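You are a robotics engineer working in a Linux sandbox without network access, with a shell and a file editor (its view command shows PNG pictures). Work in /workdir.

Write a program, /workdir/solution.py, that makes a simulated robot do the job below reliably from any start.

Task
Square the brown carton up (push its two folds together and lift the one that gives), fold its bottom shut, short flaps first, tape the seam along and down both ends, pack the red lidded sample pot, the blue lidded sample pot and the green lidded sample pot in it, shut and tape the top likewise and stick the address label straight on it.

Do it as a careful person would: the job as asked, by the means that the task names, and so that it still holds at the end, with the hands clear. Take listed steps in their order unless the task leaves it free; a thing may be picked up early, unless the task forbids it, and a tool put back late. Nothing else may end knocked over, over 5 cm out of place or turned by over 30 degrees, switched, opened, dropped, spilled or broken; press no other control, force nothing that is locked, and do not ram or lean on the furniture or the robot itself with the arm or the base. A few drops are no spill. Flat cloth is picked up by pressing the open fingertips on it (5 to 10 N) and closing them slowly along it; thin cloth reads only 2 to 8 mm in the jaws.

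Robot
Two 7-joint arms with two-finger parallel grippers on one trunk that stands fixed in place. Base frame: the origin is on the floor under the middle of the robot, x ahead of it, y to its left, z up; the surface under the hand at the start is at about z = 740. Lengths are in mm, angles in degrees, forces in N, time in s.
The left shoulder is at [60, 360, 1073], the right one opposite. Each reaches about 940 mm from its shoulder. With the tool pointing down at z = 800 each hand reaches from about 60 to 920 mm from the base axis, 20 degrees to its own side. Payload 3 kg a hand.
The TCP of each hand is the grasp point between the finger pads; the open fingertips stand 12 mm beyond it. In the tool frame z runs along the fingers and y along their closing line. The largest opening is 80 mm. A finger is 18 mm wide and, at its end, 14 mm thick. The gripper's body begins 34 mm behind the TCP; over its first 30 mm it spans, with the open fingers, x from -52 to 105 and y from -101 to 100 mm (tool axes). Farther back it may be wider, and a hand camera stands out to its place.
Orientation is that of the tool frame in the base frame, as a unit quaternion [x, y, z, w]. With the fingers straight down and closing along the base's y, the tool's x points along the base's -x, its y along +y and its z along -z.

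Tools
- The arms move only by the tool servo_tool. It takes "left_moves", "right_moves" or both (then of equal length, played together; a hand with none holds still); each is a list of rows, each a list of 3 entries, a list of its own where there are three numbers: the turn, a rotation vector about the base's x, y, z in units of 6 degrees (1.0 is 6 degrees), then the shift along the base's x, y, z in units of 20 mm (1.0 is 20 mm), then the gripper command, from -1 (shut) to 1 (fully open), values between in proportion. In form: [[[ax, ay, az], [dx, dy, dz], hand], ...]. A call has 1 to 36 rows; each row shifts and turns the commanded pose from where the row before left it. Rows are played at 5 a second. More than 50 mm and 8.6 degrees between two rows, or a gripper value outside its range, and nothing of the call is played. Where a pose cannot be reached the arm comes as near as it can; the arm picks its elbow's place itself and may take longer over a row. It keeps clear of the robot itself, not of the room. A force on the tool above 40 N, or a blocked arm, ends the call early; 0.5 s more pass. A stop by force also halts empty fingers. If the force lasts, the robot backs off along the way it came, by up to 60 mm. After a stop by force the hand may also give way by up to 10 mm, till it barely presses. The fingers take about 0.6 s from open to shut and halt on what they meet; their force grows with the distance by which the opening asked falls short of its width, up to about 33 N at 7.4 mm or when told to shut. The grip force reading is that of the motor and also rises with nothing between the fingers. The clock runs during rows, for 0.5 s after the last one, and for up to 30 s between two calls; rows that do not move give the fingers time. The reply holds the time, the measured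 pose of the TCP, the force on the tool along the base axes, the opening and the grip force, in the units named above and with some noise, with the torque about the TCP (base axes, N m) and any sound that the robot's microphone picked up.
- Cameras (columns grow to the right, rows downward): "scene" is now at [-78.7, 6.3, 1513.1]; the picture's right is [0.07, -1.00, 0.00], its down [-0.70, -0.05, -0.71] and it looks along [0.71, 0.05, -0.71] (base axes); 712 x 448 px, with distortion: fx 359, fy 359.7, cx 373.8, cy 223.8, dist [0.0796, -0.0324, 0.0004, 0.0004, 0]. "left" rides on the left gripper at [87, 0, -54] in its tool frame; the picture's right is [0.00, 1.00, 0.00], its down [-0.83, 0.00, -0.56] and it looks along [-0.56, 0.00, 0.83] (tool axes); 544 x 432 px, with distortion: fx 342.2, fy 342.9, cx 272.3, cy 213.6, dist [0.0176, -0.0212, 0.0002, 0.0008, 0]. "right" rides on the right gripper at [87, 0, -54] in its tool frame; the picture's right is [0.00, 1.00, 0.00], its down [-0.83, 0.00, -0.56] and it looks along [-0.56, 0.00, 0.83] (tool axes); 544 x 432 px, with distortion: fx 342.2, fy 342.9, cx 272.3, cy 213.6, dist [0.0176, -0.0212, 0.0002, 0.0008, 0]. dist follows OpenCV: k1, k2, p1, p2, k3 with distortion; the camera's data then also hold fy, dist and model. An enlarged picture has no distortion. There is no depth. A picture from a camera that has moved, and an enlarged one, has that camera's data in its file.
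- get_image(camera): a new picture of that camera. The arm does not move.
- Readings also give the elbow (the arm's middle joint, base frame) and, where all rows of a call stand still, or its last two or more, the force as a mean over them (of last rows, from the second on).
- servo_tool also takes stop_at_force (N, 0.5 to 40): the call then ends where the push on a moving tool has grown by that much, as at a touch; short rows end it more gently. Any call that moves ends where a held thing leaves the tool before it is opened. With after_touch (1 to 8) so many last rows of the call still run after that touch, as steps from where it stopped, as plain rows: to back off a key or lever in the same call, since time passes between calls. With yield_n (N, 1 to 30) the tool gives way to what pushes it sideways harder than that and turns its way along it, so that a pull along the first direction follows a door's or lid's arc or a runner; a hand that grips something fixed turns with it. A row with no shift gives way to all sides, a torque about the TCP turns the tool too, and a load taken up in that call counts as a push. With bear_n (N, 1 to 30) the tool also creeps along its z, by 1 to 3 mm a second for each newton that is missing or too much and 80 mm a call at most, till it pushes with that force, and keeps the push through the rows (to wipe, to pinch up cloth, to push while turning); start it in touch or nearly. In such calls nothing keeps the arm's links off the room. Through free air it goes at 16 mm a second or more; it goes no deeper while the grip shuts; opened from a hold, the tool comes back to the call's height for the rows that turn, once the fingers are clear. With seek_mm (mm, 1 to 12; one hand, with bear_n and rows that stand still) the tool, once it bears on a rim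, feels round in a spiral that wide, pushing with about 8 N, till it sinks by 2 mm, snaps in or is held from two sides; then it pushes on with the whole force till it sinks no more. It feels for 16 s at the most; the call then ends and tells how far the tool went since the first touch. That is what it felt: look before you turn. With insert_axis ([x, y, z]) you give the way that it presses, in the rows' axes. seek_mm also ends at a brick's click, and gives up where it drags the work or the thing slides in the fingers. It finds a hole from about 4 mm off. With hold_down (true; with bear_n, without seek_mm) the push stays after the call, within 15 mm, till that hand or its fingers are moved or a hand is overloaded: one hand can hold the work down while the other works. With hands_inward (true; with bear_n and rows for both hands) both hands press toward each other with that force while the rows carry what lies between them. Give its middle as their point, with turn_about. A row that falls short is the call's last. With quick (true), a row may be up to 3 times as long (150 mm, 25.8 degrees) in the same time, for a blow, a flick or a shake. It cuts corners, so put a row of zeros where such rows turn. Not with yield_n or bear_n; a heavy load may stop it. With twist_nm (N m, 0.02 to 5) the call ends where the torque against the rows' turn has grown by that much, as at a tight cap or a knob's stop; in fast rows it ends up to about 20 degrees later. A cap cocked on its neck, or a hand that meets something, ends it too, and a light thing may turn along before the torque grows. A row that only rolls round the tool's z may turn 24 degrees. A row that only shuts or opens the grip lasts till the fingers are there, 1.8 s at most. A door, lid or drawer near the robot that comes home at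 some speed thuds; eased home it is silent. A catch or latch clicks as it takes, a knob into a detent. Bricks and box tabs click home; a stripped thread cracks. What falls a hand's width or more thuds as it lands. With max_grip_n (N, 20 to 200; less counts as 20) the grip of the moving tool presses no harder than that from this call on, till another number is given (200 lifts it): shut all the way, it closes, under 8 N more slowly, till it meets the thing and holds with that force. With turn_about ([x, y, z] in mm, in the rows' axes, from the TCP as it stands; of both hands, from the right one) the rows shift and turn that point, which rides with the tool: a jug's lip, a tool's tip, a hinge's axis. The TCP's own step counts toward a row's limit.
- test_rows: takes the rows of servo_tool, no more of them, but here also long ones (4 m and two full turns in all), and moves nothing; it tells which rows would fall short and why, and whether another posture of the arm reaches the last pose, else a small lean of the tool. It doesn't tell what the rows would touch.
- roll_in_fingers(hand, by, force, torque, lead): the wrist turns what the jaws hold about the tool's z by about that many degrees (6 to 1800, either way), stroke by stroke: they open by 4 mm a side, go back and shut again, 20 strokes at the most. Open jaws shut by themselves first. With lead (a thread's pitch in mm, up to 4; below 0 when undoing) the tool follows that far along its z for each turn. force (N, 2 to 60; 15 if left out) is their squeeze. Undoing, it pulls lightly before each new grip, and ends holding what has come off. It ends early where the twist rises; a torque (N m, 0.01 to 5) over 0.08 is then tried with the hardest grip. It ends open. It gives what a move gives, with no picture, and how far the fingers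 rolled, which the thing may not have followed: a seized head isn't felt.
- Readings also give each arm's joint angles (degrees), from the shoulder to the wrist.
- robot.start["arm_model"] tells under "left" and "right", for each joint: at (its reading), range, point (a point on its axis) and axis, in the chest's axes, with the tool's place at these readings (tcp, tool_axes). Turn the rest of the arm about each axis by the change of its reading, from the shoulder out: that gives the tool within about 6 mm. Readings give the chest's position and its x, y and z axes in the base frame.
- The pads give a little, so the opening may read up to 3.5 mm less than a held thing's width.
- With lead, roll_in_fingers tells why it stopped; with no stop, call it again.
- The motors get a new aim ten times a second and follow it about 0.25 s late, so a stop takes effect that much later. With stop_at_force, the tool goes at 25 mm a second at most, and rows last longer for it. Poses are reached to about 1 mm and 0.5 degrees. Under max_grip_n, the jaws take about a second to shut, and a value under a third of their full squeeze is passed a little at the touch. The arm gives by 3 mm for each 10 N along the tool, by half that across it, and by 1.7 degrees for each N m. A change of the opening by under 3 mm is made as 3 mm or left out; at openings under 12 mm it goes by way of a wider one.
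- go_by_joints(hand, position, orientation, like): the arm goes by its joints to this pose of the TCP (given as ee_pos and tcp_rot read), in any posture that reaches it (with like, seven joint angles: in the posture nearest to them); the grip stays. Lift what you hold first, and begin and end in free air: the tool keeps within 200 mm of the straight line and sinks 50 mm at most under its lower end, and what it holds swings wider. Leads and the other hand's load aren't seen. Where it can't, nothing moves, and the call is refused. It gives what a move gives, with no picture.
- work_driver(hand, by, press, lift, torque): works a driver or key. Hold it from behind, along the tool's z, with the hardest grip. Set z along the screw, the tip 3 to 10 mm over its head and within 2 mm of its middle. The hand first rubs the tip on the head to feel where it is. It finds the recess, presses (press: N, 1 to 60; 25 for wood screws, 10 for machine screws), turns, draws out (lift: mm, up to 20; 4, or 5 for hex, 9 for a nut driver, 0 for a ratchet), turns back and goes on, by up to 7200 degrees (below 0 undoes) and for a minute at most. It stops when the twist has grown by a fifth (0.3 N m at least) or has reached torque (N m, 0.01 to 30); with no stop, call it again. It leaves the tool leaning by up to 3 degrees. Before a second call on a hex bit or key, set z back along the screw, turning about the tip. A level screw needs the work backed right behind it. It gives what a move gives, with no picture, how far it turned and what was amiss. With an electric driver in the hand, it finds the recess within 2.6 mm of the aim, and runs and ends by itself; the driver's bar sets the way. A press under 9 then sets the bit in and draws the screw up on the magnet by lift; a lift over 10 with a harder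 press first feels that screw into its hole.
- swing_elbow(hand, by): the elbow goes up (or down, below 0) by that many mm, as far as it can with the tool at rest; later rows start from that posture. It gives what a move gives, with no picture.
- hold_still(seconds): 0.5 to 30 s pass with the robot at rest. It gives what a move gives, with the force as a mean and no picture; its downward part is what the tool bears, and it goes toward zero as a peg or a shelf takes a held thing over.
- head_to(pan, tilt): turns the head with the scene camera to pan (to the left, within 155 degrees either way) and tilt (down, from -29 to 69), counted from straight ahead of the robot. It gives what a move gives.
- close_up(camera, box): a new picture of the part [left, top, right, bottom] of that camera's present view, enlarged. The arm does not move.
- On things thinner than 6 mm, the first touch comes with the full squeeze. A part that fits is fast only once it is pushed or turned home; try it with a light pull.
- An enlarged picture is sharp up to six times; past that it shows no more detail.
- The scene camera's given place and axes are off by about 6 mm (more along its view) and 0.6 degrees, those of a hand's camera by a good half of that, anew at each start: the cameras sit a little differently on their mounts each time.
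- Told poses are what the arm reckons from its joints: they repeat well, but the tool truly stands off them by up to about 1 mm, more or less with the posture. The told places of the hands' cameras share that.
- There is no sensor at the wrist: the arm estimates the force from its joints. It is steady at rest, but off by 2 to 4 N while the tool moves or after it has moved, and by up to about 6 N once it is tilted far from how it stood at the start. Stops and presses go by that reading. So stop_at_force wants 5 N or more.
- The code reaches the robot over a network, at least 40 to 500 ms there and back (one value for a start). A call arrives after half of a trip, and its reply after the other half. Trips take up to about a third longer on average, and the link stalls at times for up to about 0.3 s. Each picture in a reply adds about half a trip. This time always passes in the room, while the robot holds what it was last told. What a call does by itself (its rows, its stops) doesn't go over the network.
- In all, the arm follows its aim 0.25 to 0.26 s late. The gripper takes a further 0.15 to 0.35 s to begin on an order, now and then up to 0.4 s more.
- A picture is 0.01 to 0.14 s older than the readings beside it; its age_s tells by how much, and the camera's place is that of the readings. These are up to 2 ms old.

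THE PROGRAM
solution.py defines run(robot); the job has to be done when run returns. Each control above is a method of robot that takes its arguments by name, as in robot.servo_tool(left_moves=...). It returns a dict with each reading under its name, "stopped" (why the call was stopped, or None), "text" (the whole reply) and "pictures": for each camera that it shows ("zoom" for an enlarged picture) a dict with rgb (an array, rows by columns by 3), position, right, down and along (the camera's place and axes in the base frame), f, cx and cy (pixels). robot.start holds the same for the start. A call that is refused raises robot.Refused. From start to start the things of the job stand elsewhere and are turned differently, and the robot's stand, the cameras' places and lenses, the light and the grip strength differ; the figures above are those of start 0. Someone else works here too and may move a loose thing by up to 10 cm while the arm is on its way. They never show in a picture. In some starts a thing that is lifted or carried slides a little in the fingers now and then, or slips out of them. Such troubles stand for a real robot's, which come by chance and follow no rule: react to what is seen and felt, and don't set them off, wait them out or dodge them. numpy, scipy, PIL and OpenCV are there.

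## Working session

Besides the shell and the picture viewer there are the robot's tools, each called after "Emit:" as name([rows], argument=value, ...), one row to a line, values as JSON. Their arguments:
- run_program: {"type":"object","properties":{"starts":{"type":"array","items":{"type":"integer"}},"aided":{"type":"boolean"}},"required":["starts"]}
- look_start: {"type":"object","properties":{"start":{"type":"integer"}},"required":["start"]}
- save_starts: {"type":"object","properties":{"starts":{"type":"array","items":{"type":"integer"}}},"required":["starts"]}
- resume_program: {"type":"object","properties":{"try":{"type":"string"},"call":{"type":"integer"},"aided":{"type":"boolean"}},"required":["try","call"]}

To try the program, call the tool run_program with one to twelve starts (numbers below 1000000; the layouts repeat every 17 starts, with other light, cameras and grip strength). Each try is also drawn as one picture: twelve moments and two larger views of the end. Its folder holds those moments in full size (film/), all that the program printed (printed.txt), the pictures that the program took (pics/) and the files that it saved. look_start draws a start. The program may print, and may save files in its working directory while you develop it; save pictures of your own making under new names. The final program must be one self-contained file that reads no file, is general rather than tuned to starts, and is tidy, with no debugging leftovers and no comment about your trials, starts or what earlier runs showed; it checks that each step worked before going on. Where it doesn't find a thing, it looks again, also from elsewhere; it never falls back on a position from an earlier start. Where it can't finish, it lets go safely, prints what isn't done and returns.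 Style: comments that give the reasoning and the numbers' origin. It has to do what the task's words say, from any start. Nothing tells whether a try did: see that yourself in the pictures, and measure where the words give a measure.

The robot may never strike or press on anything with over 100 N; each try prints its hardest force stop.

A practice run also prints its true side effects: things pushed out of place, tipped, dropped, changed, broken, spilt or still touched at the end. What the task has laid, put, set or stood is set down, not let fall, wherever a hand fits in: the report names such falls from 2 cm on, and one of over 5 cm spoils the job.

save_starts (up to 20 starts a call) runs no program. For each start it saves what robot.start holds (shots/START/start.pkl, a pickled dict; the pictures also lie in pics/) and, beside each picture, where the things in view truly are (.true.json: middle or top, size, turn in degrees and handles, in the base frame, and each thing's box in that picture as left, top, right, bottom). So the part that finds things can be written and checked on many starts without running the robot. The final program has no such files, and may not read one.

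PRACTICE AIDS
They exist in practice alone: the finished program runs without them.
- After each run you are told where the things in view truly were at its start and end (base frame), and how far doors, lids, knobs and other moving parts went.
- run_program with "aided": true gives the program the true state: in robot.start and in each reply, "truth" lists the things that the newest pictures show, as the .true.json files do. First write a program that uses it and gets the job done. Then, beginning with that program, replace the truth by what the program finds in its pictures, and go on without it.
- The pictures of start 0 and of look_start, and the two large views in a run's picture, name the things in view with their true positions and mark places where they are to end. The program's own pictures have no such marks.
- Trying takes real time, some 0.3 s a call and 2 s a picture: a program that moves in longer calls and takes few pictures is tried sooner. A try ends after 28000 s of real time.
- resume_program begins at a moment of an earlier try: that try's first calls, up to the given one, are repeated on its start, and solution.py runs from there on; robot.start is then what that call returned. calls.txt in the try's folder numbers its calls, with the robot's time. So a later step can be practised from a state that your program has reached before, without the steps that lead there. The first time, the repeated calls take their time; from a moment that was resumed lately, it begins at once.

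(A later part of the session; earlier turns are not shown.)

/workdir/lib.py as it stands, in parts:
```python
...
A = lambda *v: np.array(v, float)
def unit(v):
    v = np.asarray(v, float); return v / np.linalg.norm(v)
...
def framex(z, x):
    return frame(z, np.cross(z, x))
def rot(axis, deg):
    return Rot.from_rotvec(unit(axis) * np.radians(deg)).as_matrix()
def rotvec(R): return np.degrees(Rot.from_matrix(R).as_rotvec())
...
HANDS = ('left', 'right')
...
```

View /workdir/v/m.png

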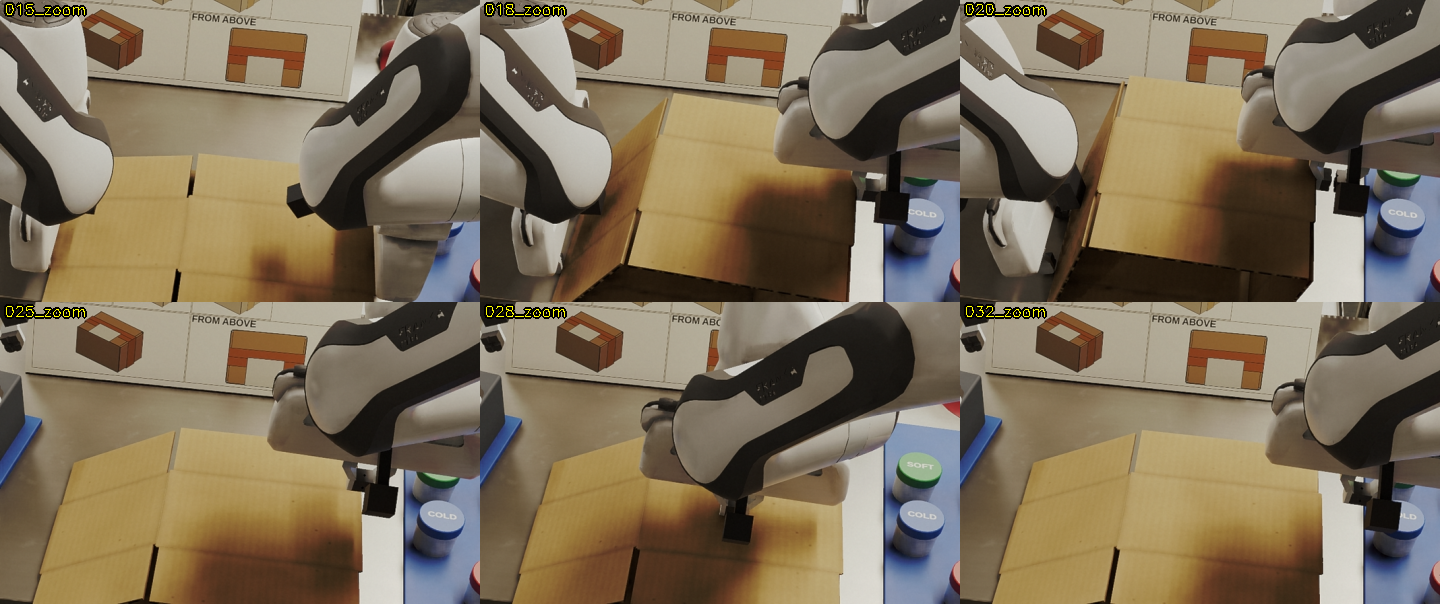

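```bash
cd /workdir; cat > kin.py <<'EOF'
# offline Panda model (development only)
import pickle
exec(open('/workdir/lib.py').read())
_d=pickle.load(open('/workdir/shots/0/start.pkl','rb')); AM=_d['arm_model']; CH=A(0,0,1073.2)
LIM={h:np.array(AM[h]['range']) for h in HANDS}
def _r(ax,t):
    K=np.array([[0,-ax[2],ax[1]],[ax[2],0,-ax[0]],[-ax[1],ax[0],0]]); return np.eye(3)+np.sin(t)*K+(1-np.cos(t))*K@K
def fk(h,q):
    m=AM[h]; R=np.eye(3); t=np.zeros(3); P=[];W=[]
    for i in range(7):
        p=np.array(m['point'][i]); w=unit(m['axis'][i]); P.append(R@p+t+CH); W.append(R@w)
        Ri=_r(w,np.radians(q[i]-m['at'][i])); t=t+R@(p-Ri@p); R=R@Ri
    return R@np.array(m['tcp'])+t+CH, R@np.array(m['tool_axes']).T, np.array(P), np.array(W)
HOME={'left':A(7.5,-2.8,-4.1,133.1,0,49.7,3.3),'right':A(1.2,-3,1.1,133.3,0,49.5,2.1)}
def ik(h,p,R,q,it=60):
    q=np.array(q,float); lo,hi=LIM[h].T; mid=(lo+hi)/2; half=(hi-lo)/2
    for k in range(it):
        pp,RR,P,W=fk(h,q); e=np.r_[(p-pp)/300,np.radians(rotvec(R@RR.T))]
        J=np.vstack([np.cross(W,pp-P).T/300,W.T])
        Ji=J.T@np.linalg.inv(J@J.T+1e-4*np.eye(6))
        s=(q-mid)/half; g=-np.sign(s)*np.maximum(np.abs(s)-.75,0)*1.0; g[2]+=-0.05*np.radians(q[2])
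        dq=Ji@e+(np.eye(7)-Ji@J)@g*(k<it-8); m=np.abs(dq).max(); dq*=min(1,.2/max(m,1e-9))
        q=np.clip(q+np.degrees(dq),lo+1,hi-1)
        if m<2e-4 and np.abs(e).max()<1e-3: break
    pp,RR,_,_=fk(h,q)
    return q,np.linalg.norm(p-pp),np.linalg.norm(rotvec(R@RR.T))
def track(h,poses,q=None,show=True,step=40,turn=8):
    q=HOME[h] if q is None else q; p0,R0=fk(h,q)[:2]; out=[]
    for p,R in poses:
        p=np.array(p,float); rv=rotvec(R@R0.T); n=max(1,int(np.linalg.norm(p-p0)/step)+1,int(np.linalg.norm(rv)/turn)+1); worst=0
        for i in range(1,n+1):
            q,ep,ea=ik(h,p0+(p-p0)*i/n,Rot.from_rotvec(np.radians(rv)*i/n).as_matrix()@R0,q,25); worst=max(worst,ep,ea)
        mg=np.minimum(q-LIM[h][:,0],LIM[h][:,1]-q)
        if show: print(h[0],p.round(),q.round(),'err %.1f margin %.0f(j%d)'%(worst,mg.min(),mg.argmin()+1),'elbow',fk(h,q)[2][3].round())
        out.append(q); p0,R0=p,R
    return out
EOF
python3 - <<'EOF'
exec(open('/workdir/kin.py').read())
print(fk('right',[-21.8, 42.8, 40.5, 124.6, -54.9, 32.8, 60.6])[0], '545.6 -149.6 756.9')
for h,y,yaw,xs in (('left',0,-10,1),('right',-20,10,-1)):
  for yaw2,pit in ((0,0),(1,0),(1,20),(2,20)):
    Rend=framex(-Z,Y*xs)
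    R=lambda t: rot(Z,yaw*yaw2)@rot(Y,-t)@Rend
    print(h,yaw*yaw2,pit); track(h,[([560,y,1000],Rend),([520,y,950],R(45)),([450,y,850],R(90-pit)),([500,y,843],R(90-pit)),([560,y,1000],R(45)),([680,y,1000],R(0))][:4])
EOF
```

```text
[ 546.1 -149.4  757.6] 545.6 -149.6 756.9
left 0 0
l [ 560.    0. 1000.] [ 33.  16.   3. 109.  -1.  56. -54.] err 0.0 margin 65(j4) elbow [ 195.  267. 1355.]
l [520.   0. 950.] [ 44.  10.  -5. 131. -86.  26.  27.] err 0.0 margin 43(j4) elbow [ 163.  270. 1370.]
l [450.   0. 850.] [  60.   32.    2.  137. -118.   86.   80.] err 0.0 margin 37(j4) elbow [ 176.  153. 1298.]
l [500.   0. 843.] [  56.   35.   -0.  132. -123.   83.   79.] err 0.0 margin 40(j7) elbow [ 199.  154. 1285.]
left -10 0
l [ 560.    0. 1000.] [ 33.  16.   3. 109.  -1.  56. -54.] err 0.0 margin 65(j4) elbow [ 195.  267. 1355.]
l [520.   0. 950.] [ 42.  10.  -6. 131. -97.  18.  28.] err 0.0 margin 43(j4) elbow [ 167.  275. 1370.]
l [450.   0. 850.] [  61.   30.   -2.  142. -130.   84.   84.] err 0.0 margin 32(j4) elbow [ 174.  161. 1305.]
l [500.   0. 843.] [  60.   33.   -6.  136. -135.   80.   85.] err 0.0 margin 29(j5) elbow [ 190.  155. 1292.]
left -10 20
l [ 560.    0. 1000.] [ 33.  16.   3. 109.  -1.  56. -54.] err 0.0 margin 65(j4) elbow [ 195.  267. 1355.]
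l [520.   0. 950.] [ 42.  10.  -6. 131. -97.  18.  28.] err 0.0 margin 43(j4) elbow [ 167.  275. 1370.]
l [450.   0. 850.] [  53.   21.   -0.  141. -130.   57.   75.] err 0.0 margin 33(j4) elbow [ 172.  209. 1340.]
l [500.   0. 843.] [  53.   25.   -5.  135. -135.   53.   76.] err 0.0 margin 29(j5) elbow [ 191.  198. 1325.]
left -20 20
l [ 560.    0. 1000.] [ 33.  16.   3. 109.  -1.  56. -54.] err 0.0 margin 65(j4) elbow [ 195.  267. 1355.]
l [520.   0. 950.] [  40.   11.   -7.  128. -112.    9.   32.] err 0.0 margin 42(j6) elbow [ 175.  276. 1367.]
l [450.   0. 850.] [  49.   19.    1.  143. -145.   56.   79.] err 0.0 margin 19(j5) elbow [ 179.  222. 1344.]
l [500.   0. 843.] [  48.   24.   -3.  136. -150.   52.   81.] err 0.0 margin 14(j5) elbow [ 199.  212. 1329.]
right 0 0
r [ 560.  -20. 1000.] [ 32.  14.   3. 111.  -1.  55. -55.] err 0.0 margin 63(j4) elbow [ 190. -275. 1361.]
r [520. -20. 950.] [ 41.   8.  -4. 133. -89.  25.  28.] err 0.0 margin 41(j4) elbow [ 159. -280. 1374.]
r [450. -20. 850.] [  58.   31.    3.  140. -120.   87.   81.] err 0.0 margin 34(j4) elbow [ 180. -162. 1303.]
r [500. -20. 843.] [  54.   34.    0.  135. -125.   84.   81.] err 0.0 margin 38(j7) elbow [ 203. -162. 1290.]
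right 10 0
r [ 560.  -20. 1000.] [ 32.  14.   3. 111.  -1.  55. -55.] err 0.0 margin 63(j4) elbow [ 190. -275. 1361.]
r [520. -20. 950.] [  39.    9.   -5.  132. -101.   17.   29.] err 0.0 margin 42(j4) elbow [ 164. -284. 1373.]
r [450. -20. 850.] [  59.   29.   -1.  144. -132.   85.   85.] err 0.0 margin 30(j4) elbow [ 177. -168. 1310.]
r [500. -20. 843.] [  58.   32.   -6.  139. -137.   81.   86.] err 0.0 margin 27(j5) elbow [ 194. -162. 1296.]
right 10 20
r [ 560.  -20. 1000.] [ 32.  14.   3. 111.  -1.  55. -55.] err 0.0 margin 63(j4) elbow [ 190. -275. 1361.]
r [520. -20. 950.] [  39.    9.   -5.  132. -101.   17.   29.] err 0.0 margin 42(j4) elbow [ 164. -284. 1373.]
r [450. -20. 850.] [  52.   19.    0.  144. -133.   58.   77.] err 0.0 margin 30(j4) elbow [ 173. -218. 1345.]
r [500. -20. 843.] [  52.   24.   -5.  137. -137.   54.   78.] err 0.0 margin 27(j5) elbow [ 191. -207. 1330.]
right 20 20
r [ 560.  -20. 1000.] [ 32.  14.   3. 111.  -1.  55. -55.] err 0.0 margin 63(j4) elbow [ 190. -275. 1361.]
r [520. -20. 950.] [  37.   10.   -6.  130. -116.    8.   36.] err 0.0 margin 41(j6) elbow [ 172. -285. 1370.]
r [450. -20. 850.] [  45.   18.    3.  146. -148.   57.   80.] err 0.0 margin 16(j5) elbow [ 181. -232. 1349.]
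r [500. -20. 843.] [  45.   22.   -2.  139. -153.   53.   82.] err 0.0 margin 11(j5) elbow [ 201. -223. 1334.]
```

```bash
cd /workdir; ls; cat lib.py; cat ex.py; cat solution.py
```

```text
ex.py
kin.py
lay.py
lib.py
lm
mont.py
pics
runs
shots
solution.py
start0
v
import numpy as np, cv2
from scipy.spatial.transform import Rotation as Rot, Slerp
np.set_printoptions(precision=1, suppress=True, linewidth=200)
A = lambda *v: np.array(v, float)
def unit(v):
    v = np.asarray(v, float); return v / np.linalg.norm(v)
def frame(z, y):
    z = unit(z); y = unit(np.asarray(y, float) - z * np.dot(y, z))
    return np.column_stack([np.cross(y, z), y, z])
def framex(z, x):
    return frame(z, np.cross(z, x))
def rot(axis, deg):
    return Rot.from_rotvec(unit(axis) * np.radians(deg)).as_matrix()
def rotvec(R): return np.degrees(Rot.from_matrix(R).as_rotvec())
def cosd(a): return np.cos(np.radians(a))
def sind(a): return np.sin(np.radians(a))
X, Y, Z = np.eye(3)
DOWN = frame(-Z, Y)
HANDS = ('left', 'right')
def proj(pic, P):
    d = np.asarray(P, float) - pic['position']
    z = d @ pic['along']; x = d @ pic['right'] / z; y = d @ pic['down'] / z
    k = pic.get('dist')
    if k is not None:
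        r2 = x*x + y*y; f = 1 + k[0]*r2 + k[1]*r2**2 + k[4]*r2**3
        x, y = x*f + 2*k[2]*x*y + k[3]*(r2+2*x*x), y*f + k[2]*(r2+2*y*y) + 2*k[3]*x*y
    return np.stack([pic['cx'] + pic['f']*x, pic['cy'] + pic.get('fy', pic['f'])*y], -1)
CAM_P = A(87, 0, -54); CAM_A = unit([-0.56, 0, 0.83])
def look_pose(target, R, dist):
    return np.asarray(target, float) - R @ (CAM_P + CAM_A * dist)

class Bot:
    def __init__(s, robot):
        s.r = robot; s.last = robot.start; s.T = {}
        if 'left_ee_pos' not in s.last: s.last = robot.hold_still(seconds=0.5)
        s.g = {h: (float(np.clip(s.last[h + '_finger_gap'], 0, 80)) if s.last[h+'_gripper_force'] < 5 else 0.) for h in HANDS}
        s.cmd = {h: (s.pos(h), s.R(h)) for h in HANDS}
        s.note(robot.start)
    def note(s, r):
        if r.get('truth'):
            t = r['truth']; t = t['things'] if isinstance(t, dict) else t
            s.T = {x['name'].replace('brown carton ', ''): x for x in t}
    def pos(s, h): return np.array(s.last[h + '_ee_pos'], float)
    def R(s, h): return Rot.from_quat(s.last[h + '_tcp_rot']).as_matrix()
    def F(s, h): return np.array(s.last[h + '_force'], float)
    def gap(s, h): return s.last[h + '_finger_gap']
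    def call(s, name, **k):
        r = getattr(s.r, name)(**k)
        if 'left_ee_pos' in r: s.last = r
        s.note(r)
        return r
    def sync(s, hands=HANDS):
        for h in hands: s.cmd[h] = (s.pos(h), s.R(h))
    def path(s, step=40, turn=8, **k):
        """left=/right= lists of (p,R,gap) waypoints (None keeps)."""
        W = {h: k.pop(h) for h in HANDS if h in k}
        rows = {h: [] for h in W}
        cur = {h: s.cmd[h] for h in W}
        for i in range(max(map(len, W.values()))):
            nxt, n = {}, 1
            for h in W:
                t = (list(W[h][i]) if i < len(W[h]) else []) + [None] * 3
                p = cur[h][0] if t[0] is None else np.array(t[0], float)
                R = cur[h][1] if t[1] is None else t[1]
                if t[2] is not None: s.g[h] = t[2]
                nxt[h] = (p, R)
                n = max(n, int(np.ceil(np.linalg.norm(p - cur[h][0]) / step - 1e-6)),
                        int(np.ceil(np.linalg.norm(rotvec(R @ cur[h][1].T)) / turn - 1e-6)))
            for h in W:
                rows[h] += [[(rotvec(nxt[h][1] @ cur[h][1].T) / n / 6).tolist(), ((nxt[h][0] - cur[h][0]) / n / 20).tolist(), s.g[h] / 40 - 1]] * n
            cur = nxt
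        N = len(next(iter(rows.values())))
        for i in range(0, N, 36):
            r = s.call('servo_tool', **{h + '_moves': rows[h][i:i + 36] for h in W}, **k)
            if r['stopped']:
                print('   STOP', r['stopped'][8:75]); s.sync(W); return r
        for h in W:
            s.cmd[h] = cur[h]
            e = np.linalg.norm(s.pos(h) - cur[h][0]); ea = np.linalg.norm(rotvec(s.R(h) @ cur[h][1].T))
            if e > 25 or ea > 6 or any(h + ' hand' in l and 'short by' in l for l in r['text'].split('\n')):
                print('   SHORT', h, round(e, 1), round(ea, 1), s.last[h + '_joint angles'], [l[-95:] for l in r['text'].split('\n') if 'short by' in l]); s.sync([h])
        return r
    def go(s, **k):
        return s.path(**{a: ([v] if a in HANDS else v) for a, v in k.items()})
    def st(s, tag='', hands=HANDS):
        print(tag, 't%.0f' % s.last['time'], *['%s p%s d%s F%s g%.1f' % (h[0].upper(), s.pos(h), s.pos(h) - s.cmd[h][0], s.F(h), s.gap(h)) for h in hands])
    def ang(s):
        return ' '.join('%s=%g' % (''.join(w[0] for w in n.split()), x['now']) for n, x in sorted(s.T.items()) if 'now' in x)
    def snap(s, tag='', at=(680, 0, 830), size=260):
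        if not hasattr(s, 'scene'): s.scene = s.call('get_image', camera='scene')['pictures']['scene']
        c = proj(s.scene, at); w = size * s.scene['f'] / np.linalg.norm(np.array(at) - s.scene['position'])
        r = s.call('close_up', camera='scene', box=[int(c[0] - w), int(c[1] - w * .63), int(c[0] + w), int(c[1] + w * .63)])
        c = s.T.get('brown carton')
        print('  [%s]' % tag, s.ang(), c and (c['centre'], c['yaw'], c['tilt']))
        return r
def ray(pic, uv):
    uv = np.asarray(uv, float); K = np.array([[pic['f'],0,pic['cx']],[0,pic.get('fy',pic['f']),pic['cy']],[0,0,1]])
    n = cv2.undistortPoints(uv.reshape(-1,1,2), K, np.array(pic['dist'],float) if pic.get('dist') is not None else None).reshape(-1,2)
    d = np.asarray(pic['along']) + n[:,:1]*np.asarray(pic['right']) + n[:,1:]*np.asarray(pic['down'])
    return d.reshape(uv.shape[:-1]+(3,))
def hit(pic, uv, z):
    d = ray(pic, uv); o = np.asarray(pic['position'])
    return o + d * ((z - o[2]) / d[..., 2:])
def loadpic(f):
    import json
    p = {k: (np.array(v) if isinstance(v, list) else v) for k, v in json.load(open(f[:-4] + '.json')).items()}
    p['rgb'] = cv2.imread(f)[..., ::-1].copy(); return p
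exec(open('/workdir/lib.py').read())
def flat(b):
    c=b.T['brown carton']; u=A(cosd(c['yaw']),sind(c['yaw']),0); return A(*c['centre'][:2],740),u,np.cross(Z,u)
def drag(b,C1,yaw1):
    C,u,a=flat(b); u1=A(cosd(yaw1),sind(yaw1),0)
    R=framex(-Z,u); b.go(left=(C-u*30+Z*150,R,80),right=([560,-300,950],DOWN))
    b.go(left=(C-u*30+Z*30,))
    b.go(left=(C-u*30+Z*10,),stop_at_force=6,step=4); b.st('t')
    z=b.cmd['left'][0][2]-740-5
    b.go(left=(C-u*30+Z*z,)); b.st('p')
    b.go(left=(C1-u1*30+Z*z,framex(-Z,u1)),step=8,turn=2); b.st('dragged')
    b.go(left=(C1-u1*30+Z*150,)); b.snap('drag')
def zoom_at(b,cam,P,half):
    pic=b.call('get_image',camera=cam)['pictures'][cam]
    for p in np.atleast_2d(P):
        c=proj(pic,p); w=half*pic['f']/np.linalg.norm(p-pic['position'])
        b.call('close_up',camera=cam,box=[int(c[0]-w),int(c[1]-w*.6),int(c[0]+w),int(c[1]+w*.6)])
def drag(b,C1,yaw1):
    C,u,a=flat(b); u1=A(cosd(yaw1),sind(yaw1),0)
    P=lambda C,u,z:dict(left=(C-u*70+Z*z,framex(-Z,-u),0),right=(C+u*200+Z*(z+2),framex(-Z,-u),0))
    b.go(**P(C,u,150)); b.go(**P(C,u,30)); b.go(**P(C,u,16),step=4); b.st('p')
    b.go(**P(C1,u1,16),step=8,turn=2); b.st('dragged')
    b.go(**P(C1,u1,150)); b.snap('drag')
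class Gun:
    def __init__(s,b,beta=15,at=45):
        s.b=b; g=b.T['red tape gun']; u=A(cosd(g['yaw']),sind(g['yaw']),0); v=np.cross(Z,u); H=A(*g['handles'][0])
        s.G0=np.column_stack([u,v,Z]); s.Rg=rot(Y,-beta)@DOWN; s.grip=H+u*at-Z*2
        s.roller=A(234.8-at,-33.1,3)
    def take(s):
        b=s.b
        b.go(right=(s.grip+Z*120,s.G0@s.Rg,60)); b.go(right=(s.grip,),step=15)
        b.go(right=(None,None,0)); b.go(right=(s.grip+Z*150,),step=20); b.st('gun',('right',))
    def pose(s,P,lean,t=-X,n=Z):
        w=np.cross(-n,-t); G=rot(w,lean)@np.column_stack([-n,-t,w])
        return (P-G@s.roller,G@s.Rg)
def square(b,top=85,shift=60):
    C,u,a=flat(b)
    Lf=C-101*u; Rf=C+241*u
    RL=framex(-Z,-u); RR=framex(-Z,-u)
    b.go(left=(Lf-u*16+Z*160,RL,70), right=(Rf+u*16+Z*160,RR,0))
    b.go(left=(Lf-u*16+Z*30,), right=(Rf+u*16+Z*30,))
    b.go(left=(Lf-u*16+Z*13.,), right=(Rf+u*16+Z*14,),step=5)
    pre=lambda th: np.interp(th,[2,5,10,20,30],[17,17,9,4,2.])
    sh=lambda th: np.interp(th,[20,75],[0,shift])
    def Lp(th):
        ph=np.interp(th,[40,85],[0,22]); R=rot(a,-ph)@RL; h=.5+18*sind(ph)
        return (Lf+u*(pre(th)+sh(th)+h/np.tan(np.radians(max(th,40)))*(th>30)-3.5*sind(th))+Z*h-R@A(-9,0,12.5),R)
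    def Rp(th):
        ps=np.interp(th,[25,55],[0,90]); dz=np.interp(th,[55,80],[0,1])
        w=9*cosd(ps)+14*sind(ps)+dz*10
        return (Rf+u*(w-pre(th)+sh(th)+140*(cosd(th)-1)+3.5*sind(th))+Z*(14+140*(sind(th)-sind(2))-dz*37),rot(Z,ps)@RR)
    b.go(left=Lp(2),right=Rp(2),step=3); b.st('push')
    def sweep(t0,t1,d=3):
        ts=np.linspace(t0,t1,int(abs(t1-t0)/d)+2)[1:]
        b.path(left=[Lp(t) for t in ts],right=[Rp(t) for t in ts]); b.st('th%d'%t1); b.snap(str(t1))
    sweep(2,10,.7); sweep(10,55); sweep(55,top)
    return C+u*shift,u,a
exec(open('/workdir/ex.py').read())
def run(robot):
    b = Bot(robot)
    drag(b,A(612,85,740),-90)
    C,u,a=square(b)
    B=C+u*100
    P=lambda th: B+u*(140*cosd(th)+27)+Z*(7+140*sind(th)-34-2)
    b.go(right=(P(85),),step=2); b.st('hold')
    b.go(left=(b.cmd['left'][0]-u*40+Z*20,),step=10); b.go(left=(b.cmd['left'][0]-u*40+Z*200,)); b.snap('left off')
    b.path(right=[(P(t),) for t in range(88,126,3)]); b.st('124'); b.snap()
    b.path(right=[(P(t),) for t in range(121,95,-3)]); b.go(right=(P(95)+Z*15+u*70,),step=5); b.snap('rel')
```

```bash
cd /workdir; cat kin.py; cat lay.py; cat mont.py; cat lm; cat shots/2/*.true.json 2>/dev/null | head -c 5000; ls shots/2 shots/2/pics
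```

```text
# offline Panda model (development only)
import pickle
exec(open('/workdir/lib.py').read())
_d=pickle.load(open('/workdir/shots/0/start.pkl','rb')); AM=_d['arm_model']; CH=A(0,0,1073.2)
LIM={h:np.array(AM[h]['range']) for h in HANDS}
def _r(ax,t):
    K=np.array([[0,-ax[2],ax[1]],[ax[2],0,-ax[0]],[-ax[1],ax[0],0]]); return np.eye(3)+np.sin(t)*K+(1-np.cos(t))*K@K
def fk(h,q):
    m=AM[h]; R=np.eye(3); t=np.zeros(3); P=[];W=[]
    for i in range(7):
        p=np.array(m['point'][i]); w=unit(m['axis'][i]); P.append(R@p+t+CH); W.append(R@w)
        Ri=_r(w,np.radians(q[i]-m['at'][i])); t=t+R@(p-Ri@p); R=R@Ri
    return R@np.array(m['tcp'])+t+CH, R@np.array(m['tool_axes']).T, np.array(P), np.array(W)
HOME={'left':A(7.5,-2.8,-4.1,133.1,0,49.7,3.3),'right':A(1.2,-3,1.1,133.3,0,49.5,2.1)}
def ik(h,p,R,q,it=60):
    q=np.array(q,float); lo,hi=LIM[h].T; mid=(lo+hi)/2; half=(hi-lo)/2
    for k in range(it):
        pp,RR,P,W=fk(h,q); e=np.r_[(p-pp)/300,np.radians(rotvec(R@RR.T))]
        J=np.vstack([np.cross(W,pp-P).T/300,W.T])
        Ji=J.T@np.linalg.inv(J@J.T+1e-4*np.eye(6))
        s=(q-mid)/half; g=-np.sign(s)*np.maximum(np.abs(s)-.75,0)*1.0; g[2]+=-0.05*np.radians(q[2])
        dq=Ji@e+(np.eye(7)-Ji@J)@g*(k<it-8); m=np.abs(dq).max(); dq*=min(1,.2/max(m,1e-9))
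        q=np.clip(q+np.degrees(dq),lo+1,hi-1)
        if m<2e-4 and np.abs(e).max()<1e-3: break
    pp,RR,_,_=fk(h,q)
    return q,np.linalg.norm(p-pp),np.linalg.norm(rotvec(R@RR.T))
def track(h,poses,q=None,show=True,step=40,turn=8):
    q=HOME[h] if q is None else q; p0,R0=fk(h,q)[:2]; out=[]
    for p,R in poses:
        p=np.array(p,float); rv=rotvec(R@R0.T); n=max(1,int(np.linalg.norm(p-p0)/step)+1,int(np.linalg.norm(rv)/turn)+1); worst=0
        for i in range(1,n+1):
            q,ep,ea=ik(h,p0+(p-p0)*i/n,Rot.from_rotvec(np.radians(rv)*i/n).as_matrix()@R0,q,25); worst=max(worst,ep,ea)
        mg=np.minimum(q-LIM[h][:,0],LIM[h][:,1]-q)
        if show: print(h[0],p.round(),q.round(),'err %.1f margin %.0f(j%d)'%(worst,mg.min(),mg.argmin()+1),'elbow',fk(h,q)[2][3].round())
        out.append(q); p0,R0=p,R
    return out
import json,pickle,cv2,numpy as np
exec(open('lib.py').read())
def truth(i):
    t={}
    for c in ('scene','left','right'):
        t.update({x['name']:x for x in json.load(open(f'shots/{i}/pics/000_{c}.true.json'))['things']})
    return t
def ortho(pic,z,x0=480,x1=1130,y0=-520,y1=600,s=2):
    xs=np.arange(x1,x0,-s); ys=np.arange(y1,y0,-s)
    P=np.stack(np.broadcast_arrays(xs[:,None],ys[None,:],z),-1).astype(float)
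    uv=proj(pic,P).astype(np.float32)
    return cv2.remap(pic['rgb'],uv[...,0],uv[...,1],cv2.INTER_LINEAR)
def rect(c,size,yaw):
    u=A(cosd(yaw),sind(yaw)); v=A(-u[1],u[0])
    return np.array([A(*c[:2])+a*u*size[0]/2+b*v*size[1]/2 for a,b in((1,1),(1,-1),(-1,-1),(-1,1))])
def dist(p,R): return -cv2.pointPolygonTest(R.astype(np.float32),(float(p[0]),float(p[1])),True)
if __name__=='__main__':
  ims=[]
  for i in range(17):
    t=truth(i); c=t['brown carton']; u=A(cosd(c['yaw']),sind(c['yaw'])); C=A(*c['centre'][:2])
    Lf=C-100*u; Rf=C+240*u
    t.setdefault('label feeder',dict(t['address label'],size=[120,118])); t.setdefault('label board',t['label feeder']); t.setdefault('sample board',dict(centre=np.array(t['blue lidded sample pot']['centre'])+[45,-84,0],size=[230,320],yaw=t['blue lidded sample pot']['yaw']))
    R={k:rect(t[k]['centre'],t[k]['size'],t[k]['yaw']) for k in('sample board','label board','label feeder')}
    print(i,'right fold-board %.0f  left fold-board %.0f feeder %.0f'%(dist(Rf,R['sample board']),dist(Lf,R['label board']),dist(Lf,R['label feeder'])),'gap y %.0f..%.0f'%(R['sample board'][:,1].max(),min(R['label board'][:,1].min(),R['label feeder'][:,1].min())), [k for k in t if 'carton' not in k and 'pot' not in k and 'label' not in k and 'gun' not in k and 'board' not in k])
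    d=pickle.load(open(f'shots/{i}/start.pkl','rb'))
    o=ortho(d['pictures']['scene'],742.,s=2.8)[...,::-1].copy()
    for x in range(500,1101,100): cv2.line(o,(0,int((1130-x)/2.8)),(12,int((1130-x)/2.8)),(0,0,255))
    for y in range(-500,601,100): cv2.line(o,(int((600-y)/2.8),o.shape[0]-(12 if y else 20)),(int((600-y)/2.8),o.shape[0]),(0,0,255))
    cv2.putText(o,str(i),(20,20),0,.6,(0,255,255),2); ims.append(o)
  ims=ims[1:]
  cv2.imwrite('v/m.png',np.vstack([np.hstack(ims[k:k+4]) for k in range(0,16,4)]))
import sys,cv2,numpy as np,glob,os
def mont(files,out,cols=2,w=712):
    ims=[]
    for f in files:
        i=cv2.imread(f); i=cv2.resize(i,(w,int(i.shape[0]*w/i.shape[1])),interpolation=cv2.INTER_AREA if w<i.shape[1] else cv2.INTER_CUBIC)
        cv2.putText(i,os.path.basename(f)[:-4],(4,14),0,0.5,(0,0,0),3);cv2.putText(i,os.path.basename(f)[:-4],(4,14),0,0.5,(0,255,255),1); ims.append(i)
    rows=[]
    for k in range(0,len(ims),cols):
        r=ims[k:k+cols]; H=max(i.shape[0] for i in r)
        r=[np.pad(i,((0,H-i.shape[0]),(0,0),(0,0))) for i in r]
        while len(r)<cols: r.append(r[0]*0)
        rows.append(np.hstack(r))
    cv2.imwrite(out,np.vstack(rows))
if __name__=='__main__':
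    mont(sys.argv[3:],'/workdir/v/m.png',int(sys.argv[1]),int(sys.argv[2]))
#!/bin/bash
# lm cols width pattern [sed-range] : montage from the latest run
d=$(ls -d /workdir/runs/* | tail -1); rm -f /workdir/v/m.png
python3 /workdir/mont.py $1 $2 $(ls $d/pics/*.png | grep -v /000_ | grep -E "$3" | sed -n "${4:-p}")
shots/2:
pics
start.pkl

shots/2/pics:
000_left.json
000_left.png
000_left.true.json
000_right.json
000_right.png
000_right.true.json
000_scene.json
000_scene.png
000_scene.true.json
```

```bash
cd /workdir; python3 -c "
import json
t=json.load(open('shots/2/pics/000_scene.true.json'))
print({k:v for k,v in t.items() if k!='things'})
for x in t['things']: print(x)
"; ls runs; ls runs/014_start2
```

```text
{'time_s': 0.0}
{'name': 'brown carton', 'centre': [674.0, 77.0, 742.0], 'size': [200.0, 111.0, 4.0], 'yaw': -83.0, 'tilt': 0, 'foot_top_z': [740.0, 743.0]}
{'name': 'red lidded sample pot', 'centre': [582.0, -216.0, 770.0], 'size': [48.0, 48.0, 43.0], 'yaw': -93.0, 'tilt': 0, 'foot_top_z': [748.0, 791.0], 'box': [482, 234, 504, 258]}
{'name': 'brown carton inside', 'top': [624.0, 71.0, 813.0], 'size': [188.0, 128.0], 'yaw': -83.0}
{'name': 'blue lidded sample pot', 'centre': [662.0, -220.0, 770.0], 'size': [48.0, 48.0, 43.0], 'yaw': -93.0, 'tilt': 0, 'foot_top_z': [748.0, 791.0], 'box': [482, 214, 502, 235]}
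{'name': 'green lidded sample pot', 'centre': [741.0, -224.0, 770.0], 'size': [48.0, 48.0, 43.0], 'yaw': -93.0, 'tilt': 0, 'foot_top_z': [748.0, 791.0], 'box': [482, 196, 502, 216]}
{'name': 'address label', 'centre': [712.0, 337.0, 823.0], 'size': [76.0, 100.0, 0.0], 'yaw': -101.0, 'tilt': 0, 'foot_top_z': [822.0, 824.0], 'box': [287, 168, 325, 194]}
{'name': 'red tape gun', 'centre': [694.0, -347.0, 777.0], 'size': [307.0, 125.0, 58.0], 'yaw': -3.0, 'tilt': 0, 'foot_top_z': [748.0, 807.0], 'handles': [[599.0, -359.0, 777.0]], 'box': [512, 182, 558, 267]}
{'name': 'sample board', 'centre': [703.0, -308.0, 744.0], 'size': [230.0, 320.0, 8.0], 'yaw': -93.0, 'tilt': 0, 'foot_top_z': [740.0, 749.0], 'box': [479, 184, 571, 275]}
{'name': 'brown carton left bottom flap', 'centre': [583.0, 97.0, 748.0], 'handles': [[559.0, 71.0, 749.0]], 'moves': 'turns', 'axis': [0.12, -0.99, 0.03], 'pivot': [619.0, 101.0, 748.0], 'now': 0.0, 'shut_open': [90.0, 0.0], 'box': [354, 228, 402, 247]}
{'name': 'label feeder', 'centre': [745.0, 331.0, 785.0], 'size': [120.0, 118.0, 75.0], 'yaw': -101.0, 'tilt': 0, 'foot_top_z': [748.0, 823.0], 'box': [286, 160, 338, 206]}
{'name': 'brown carton left wall', 'centre': [670.0, 107.0, 748.0], 'moves': 'turns', 'axis': [-0.99, -0.12, 0.0], 'pivot': [678.0, 38.0, 749.0], 'now': 2.0, 'shut_open': [90.0, 0.0], 'box': [355, 204, 402, 229]}
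{'name': 'brown carton front bottom flap', 'centre': [583.0, 66.0, 742.0], 'handles': [[552.0, 95.0, 742.0]], 'moves': 'turns', 'axis': [-0.12, 0.99, 0.0], 'pivot': [618.0, 71.0, 742.0], 'now': 0.0, 'shut_open': [90.0, 0.0], 'box': [354, 231, 423, 252]}
{'name': 'brown carton right bottom flap', 'centre': [607.0, -102.0, 744.0], 'handles': [[577.0, -83.0, 743.0]], 'moves': 'turns', 'axis': [-0.12, 0.99, -0.03], 'pivot': [643.0, -98.0, 744.0], 'now': -0.0, 'shut_open': [90.0, 0.0], 'box': [426, 249, 461, 251]}
{'name': 'brown carton back bottom flap', 'centre': [600.0, -73.0, 751.0], 'handles': [[577.0, -108.0, 751.0]], 'moves': 'turns', 'axis': [0.12, -0.99, 0.0], 'pivot': [635.0, -68.0, 751.0], 'now': 0.0, 'shut_open': [90.0, 0.0], 'box': [404, 229, 475, 251]}
{'name': 'label board', 'centre': [729.0, 334.0, 744.0], 'size': [150.0, 180.0, 8.0], 'yaw': -101.0, 'tilt': 0, 'foot_top_z': [740.0, 748.0], 'box': [277, 182, 345, 221]}
{'name': 'brown carton right wall', 'centre': [694.0, -92.0, 744.0], 'moves': 'turns', 'axis': [-0.99, -0.12, 0.0], 'pivot': [686.0, -22.0, 743.0], 'now': 2.0, 'shut_open': [90.0, 0.0]}
002_start0
003_start0
004_start0
005_start2
006_start2
007_start2
008_start3
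009_start2
010_start2
011_start2
012_start0
013_start0
014_start2
calls.txt
film
film.png
pics
printed.txt
solution.py
```

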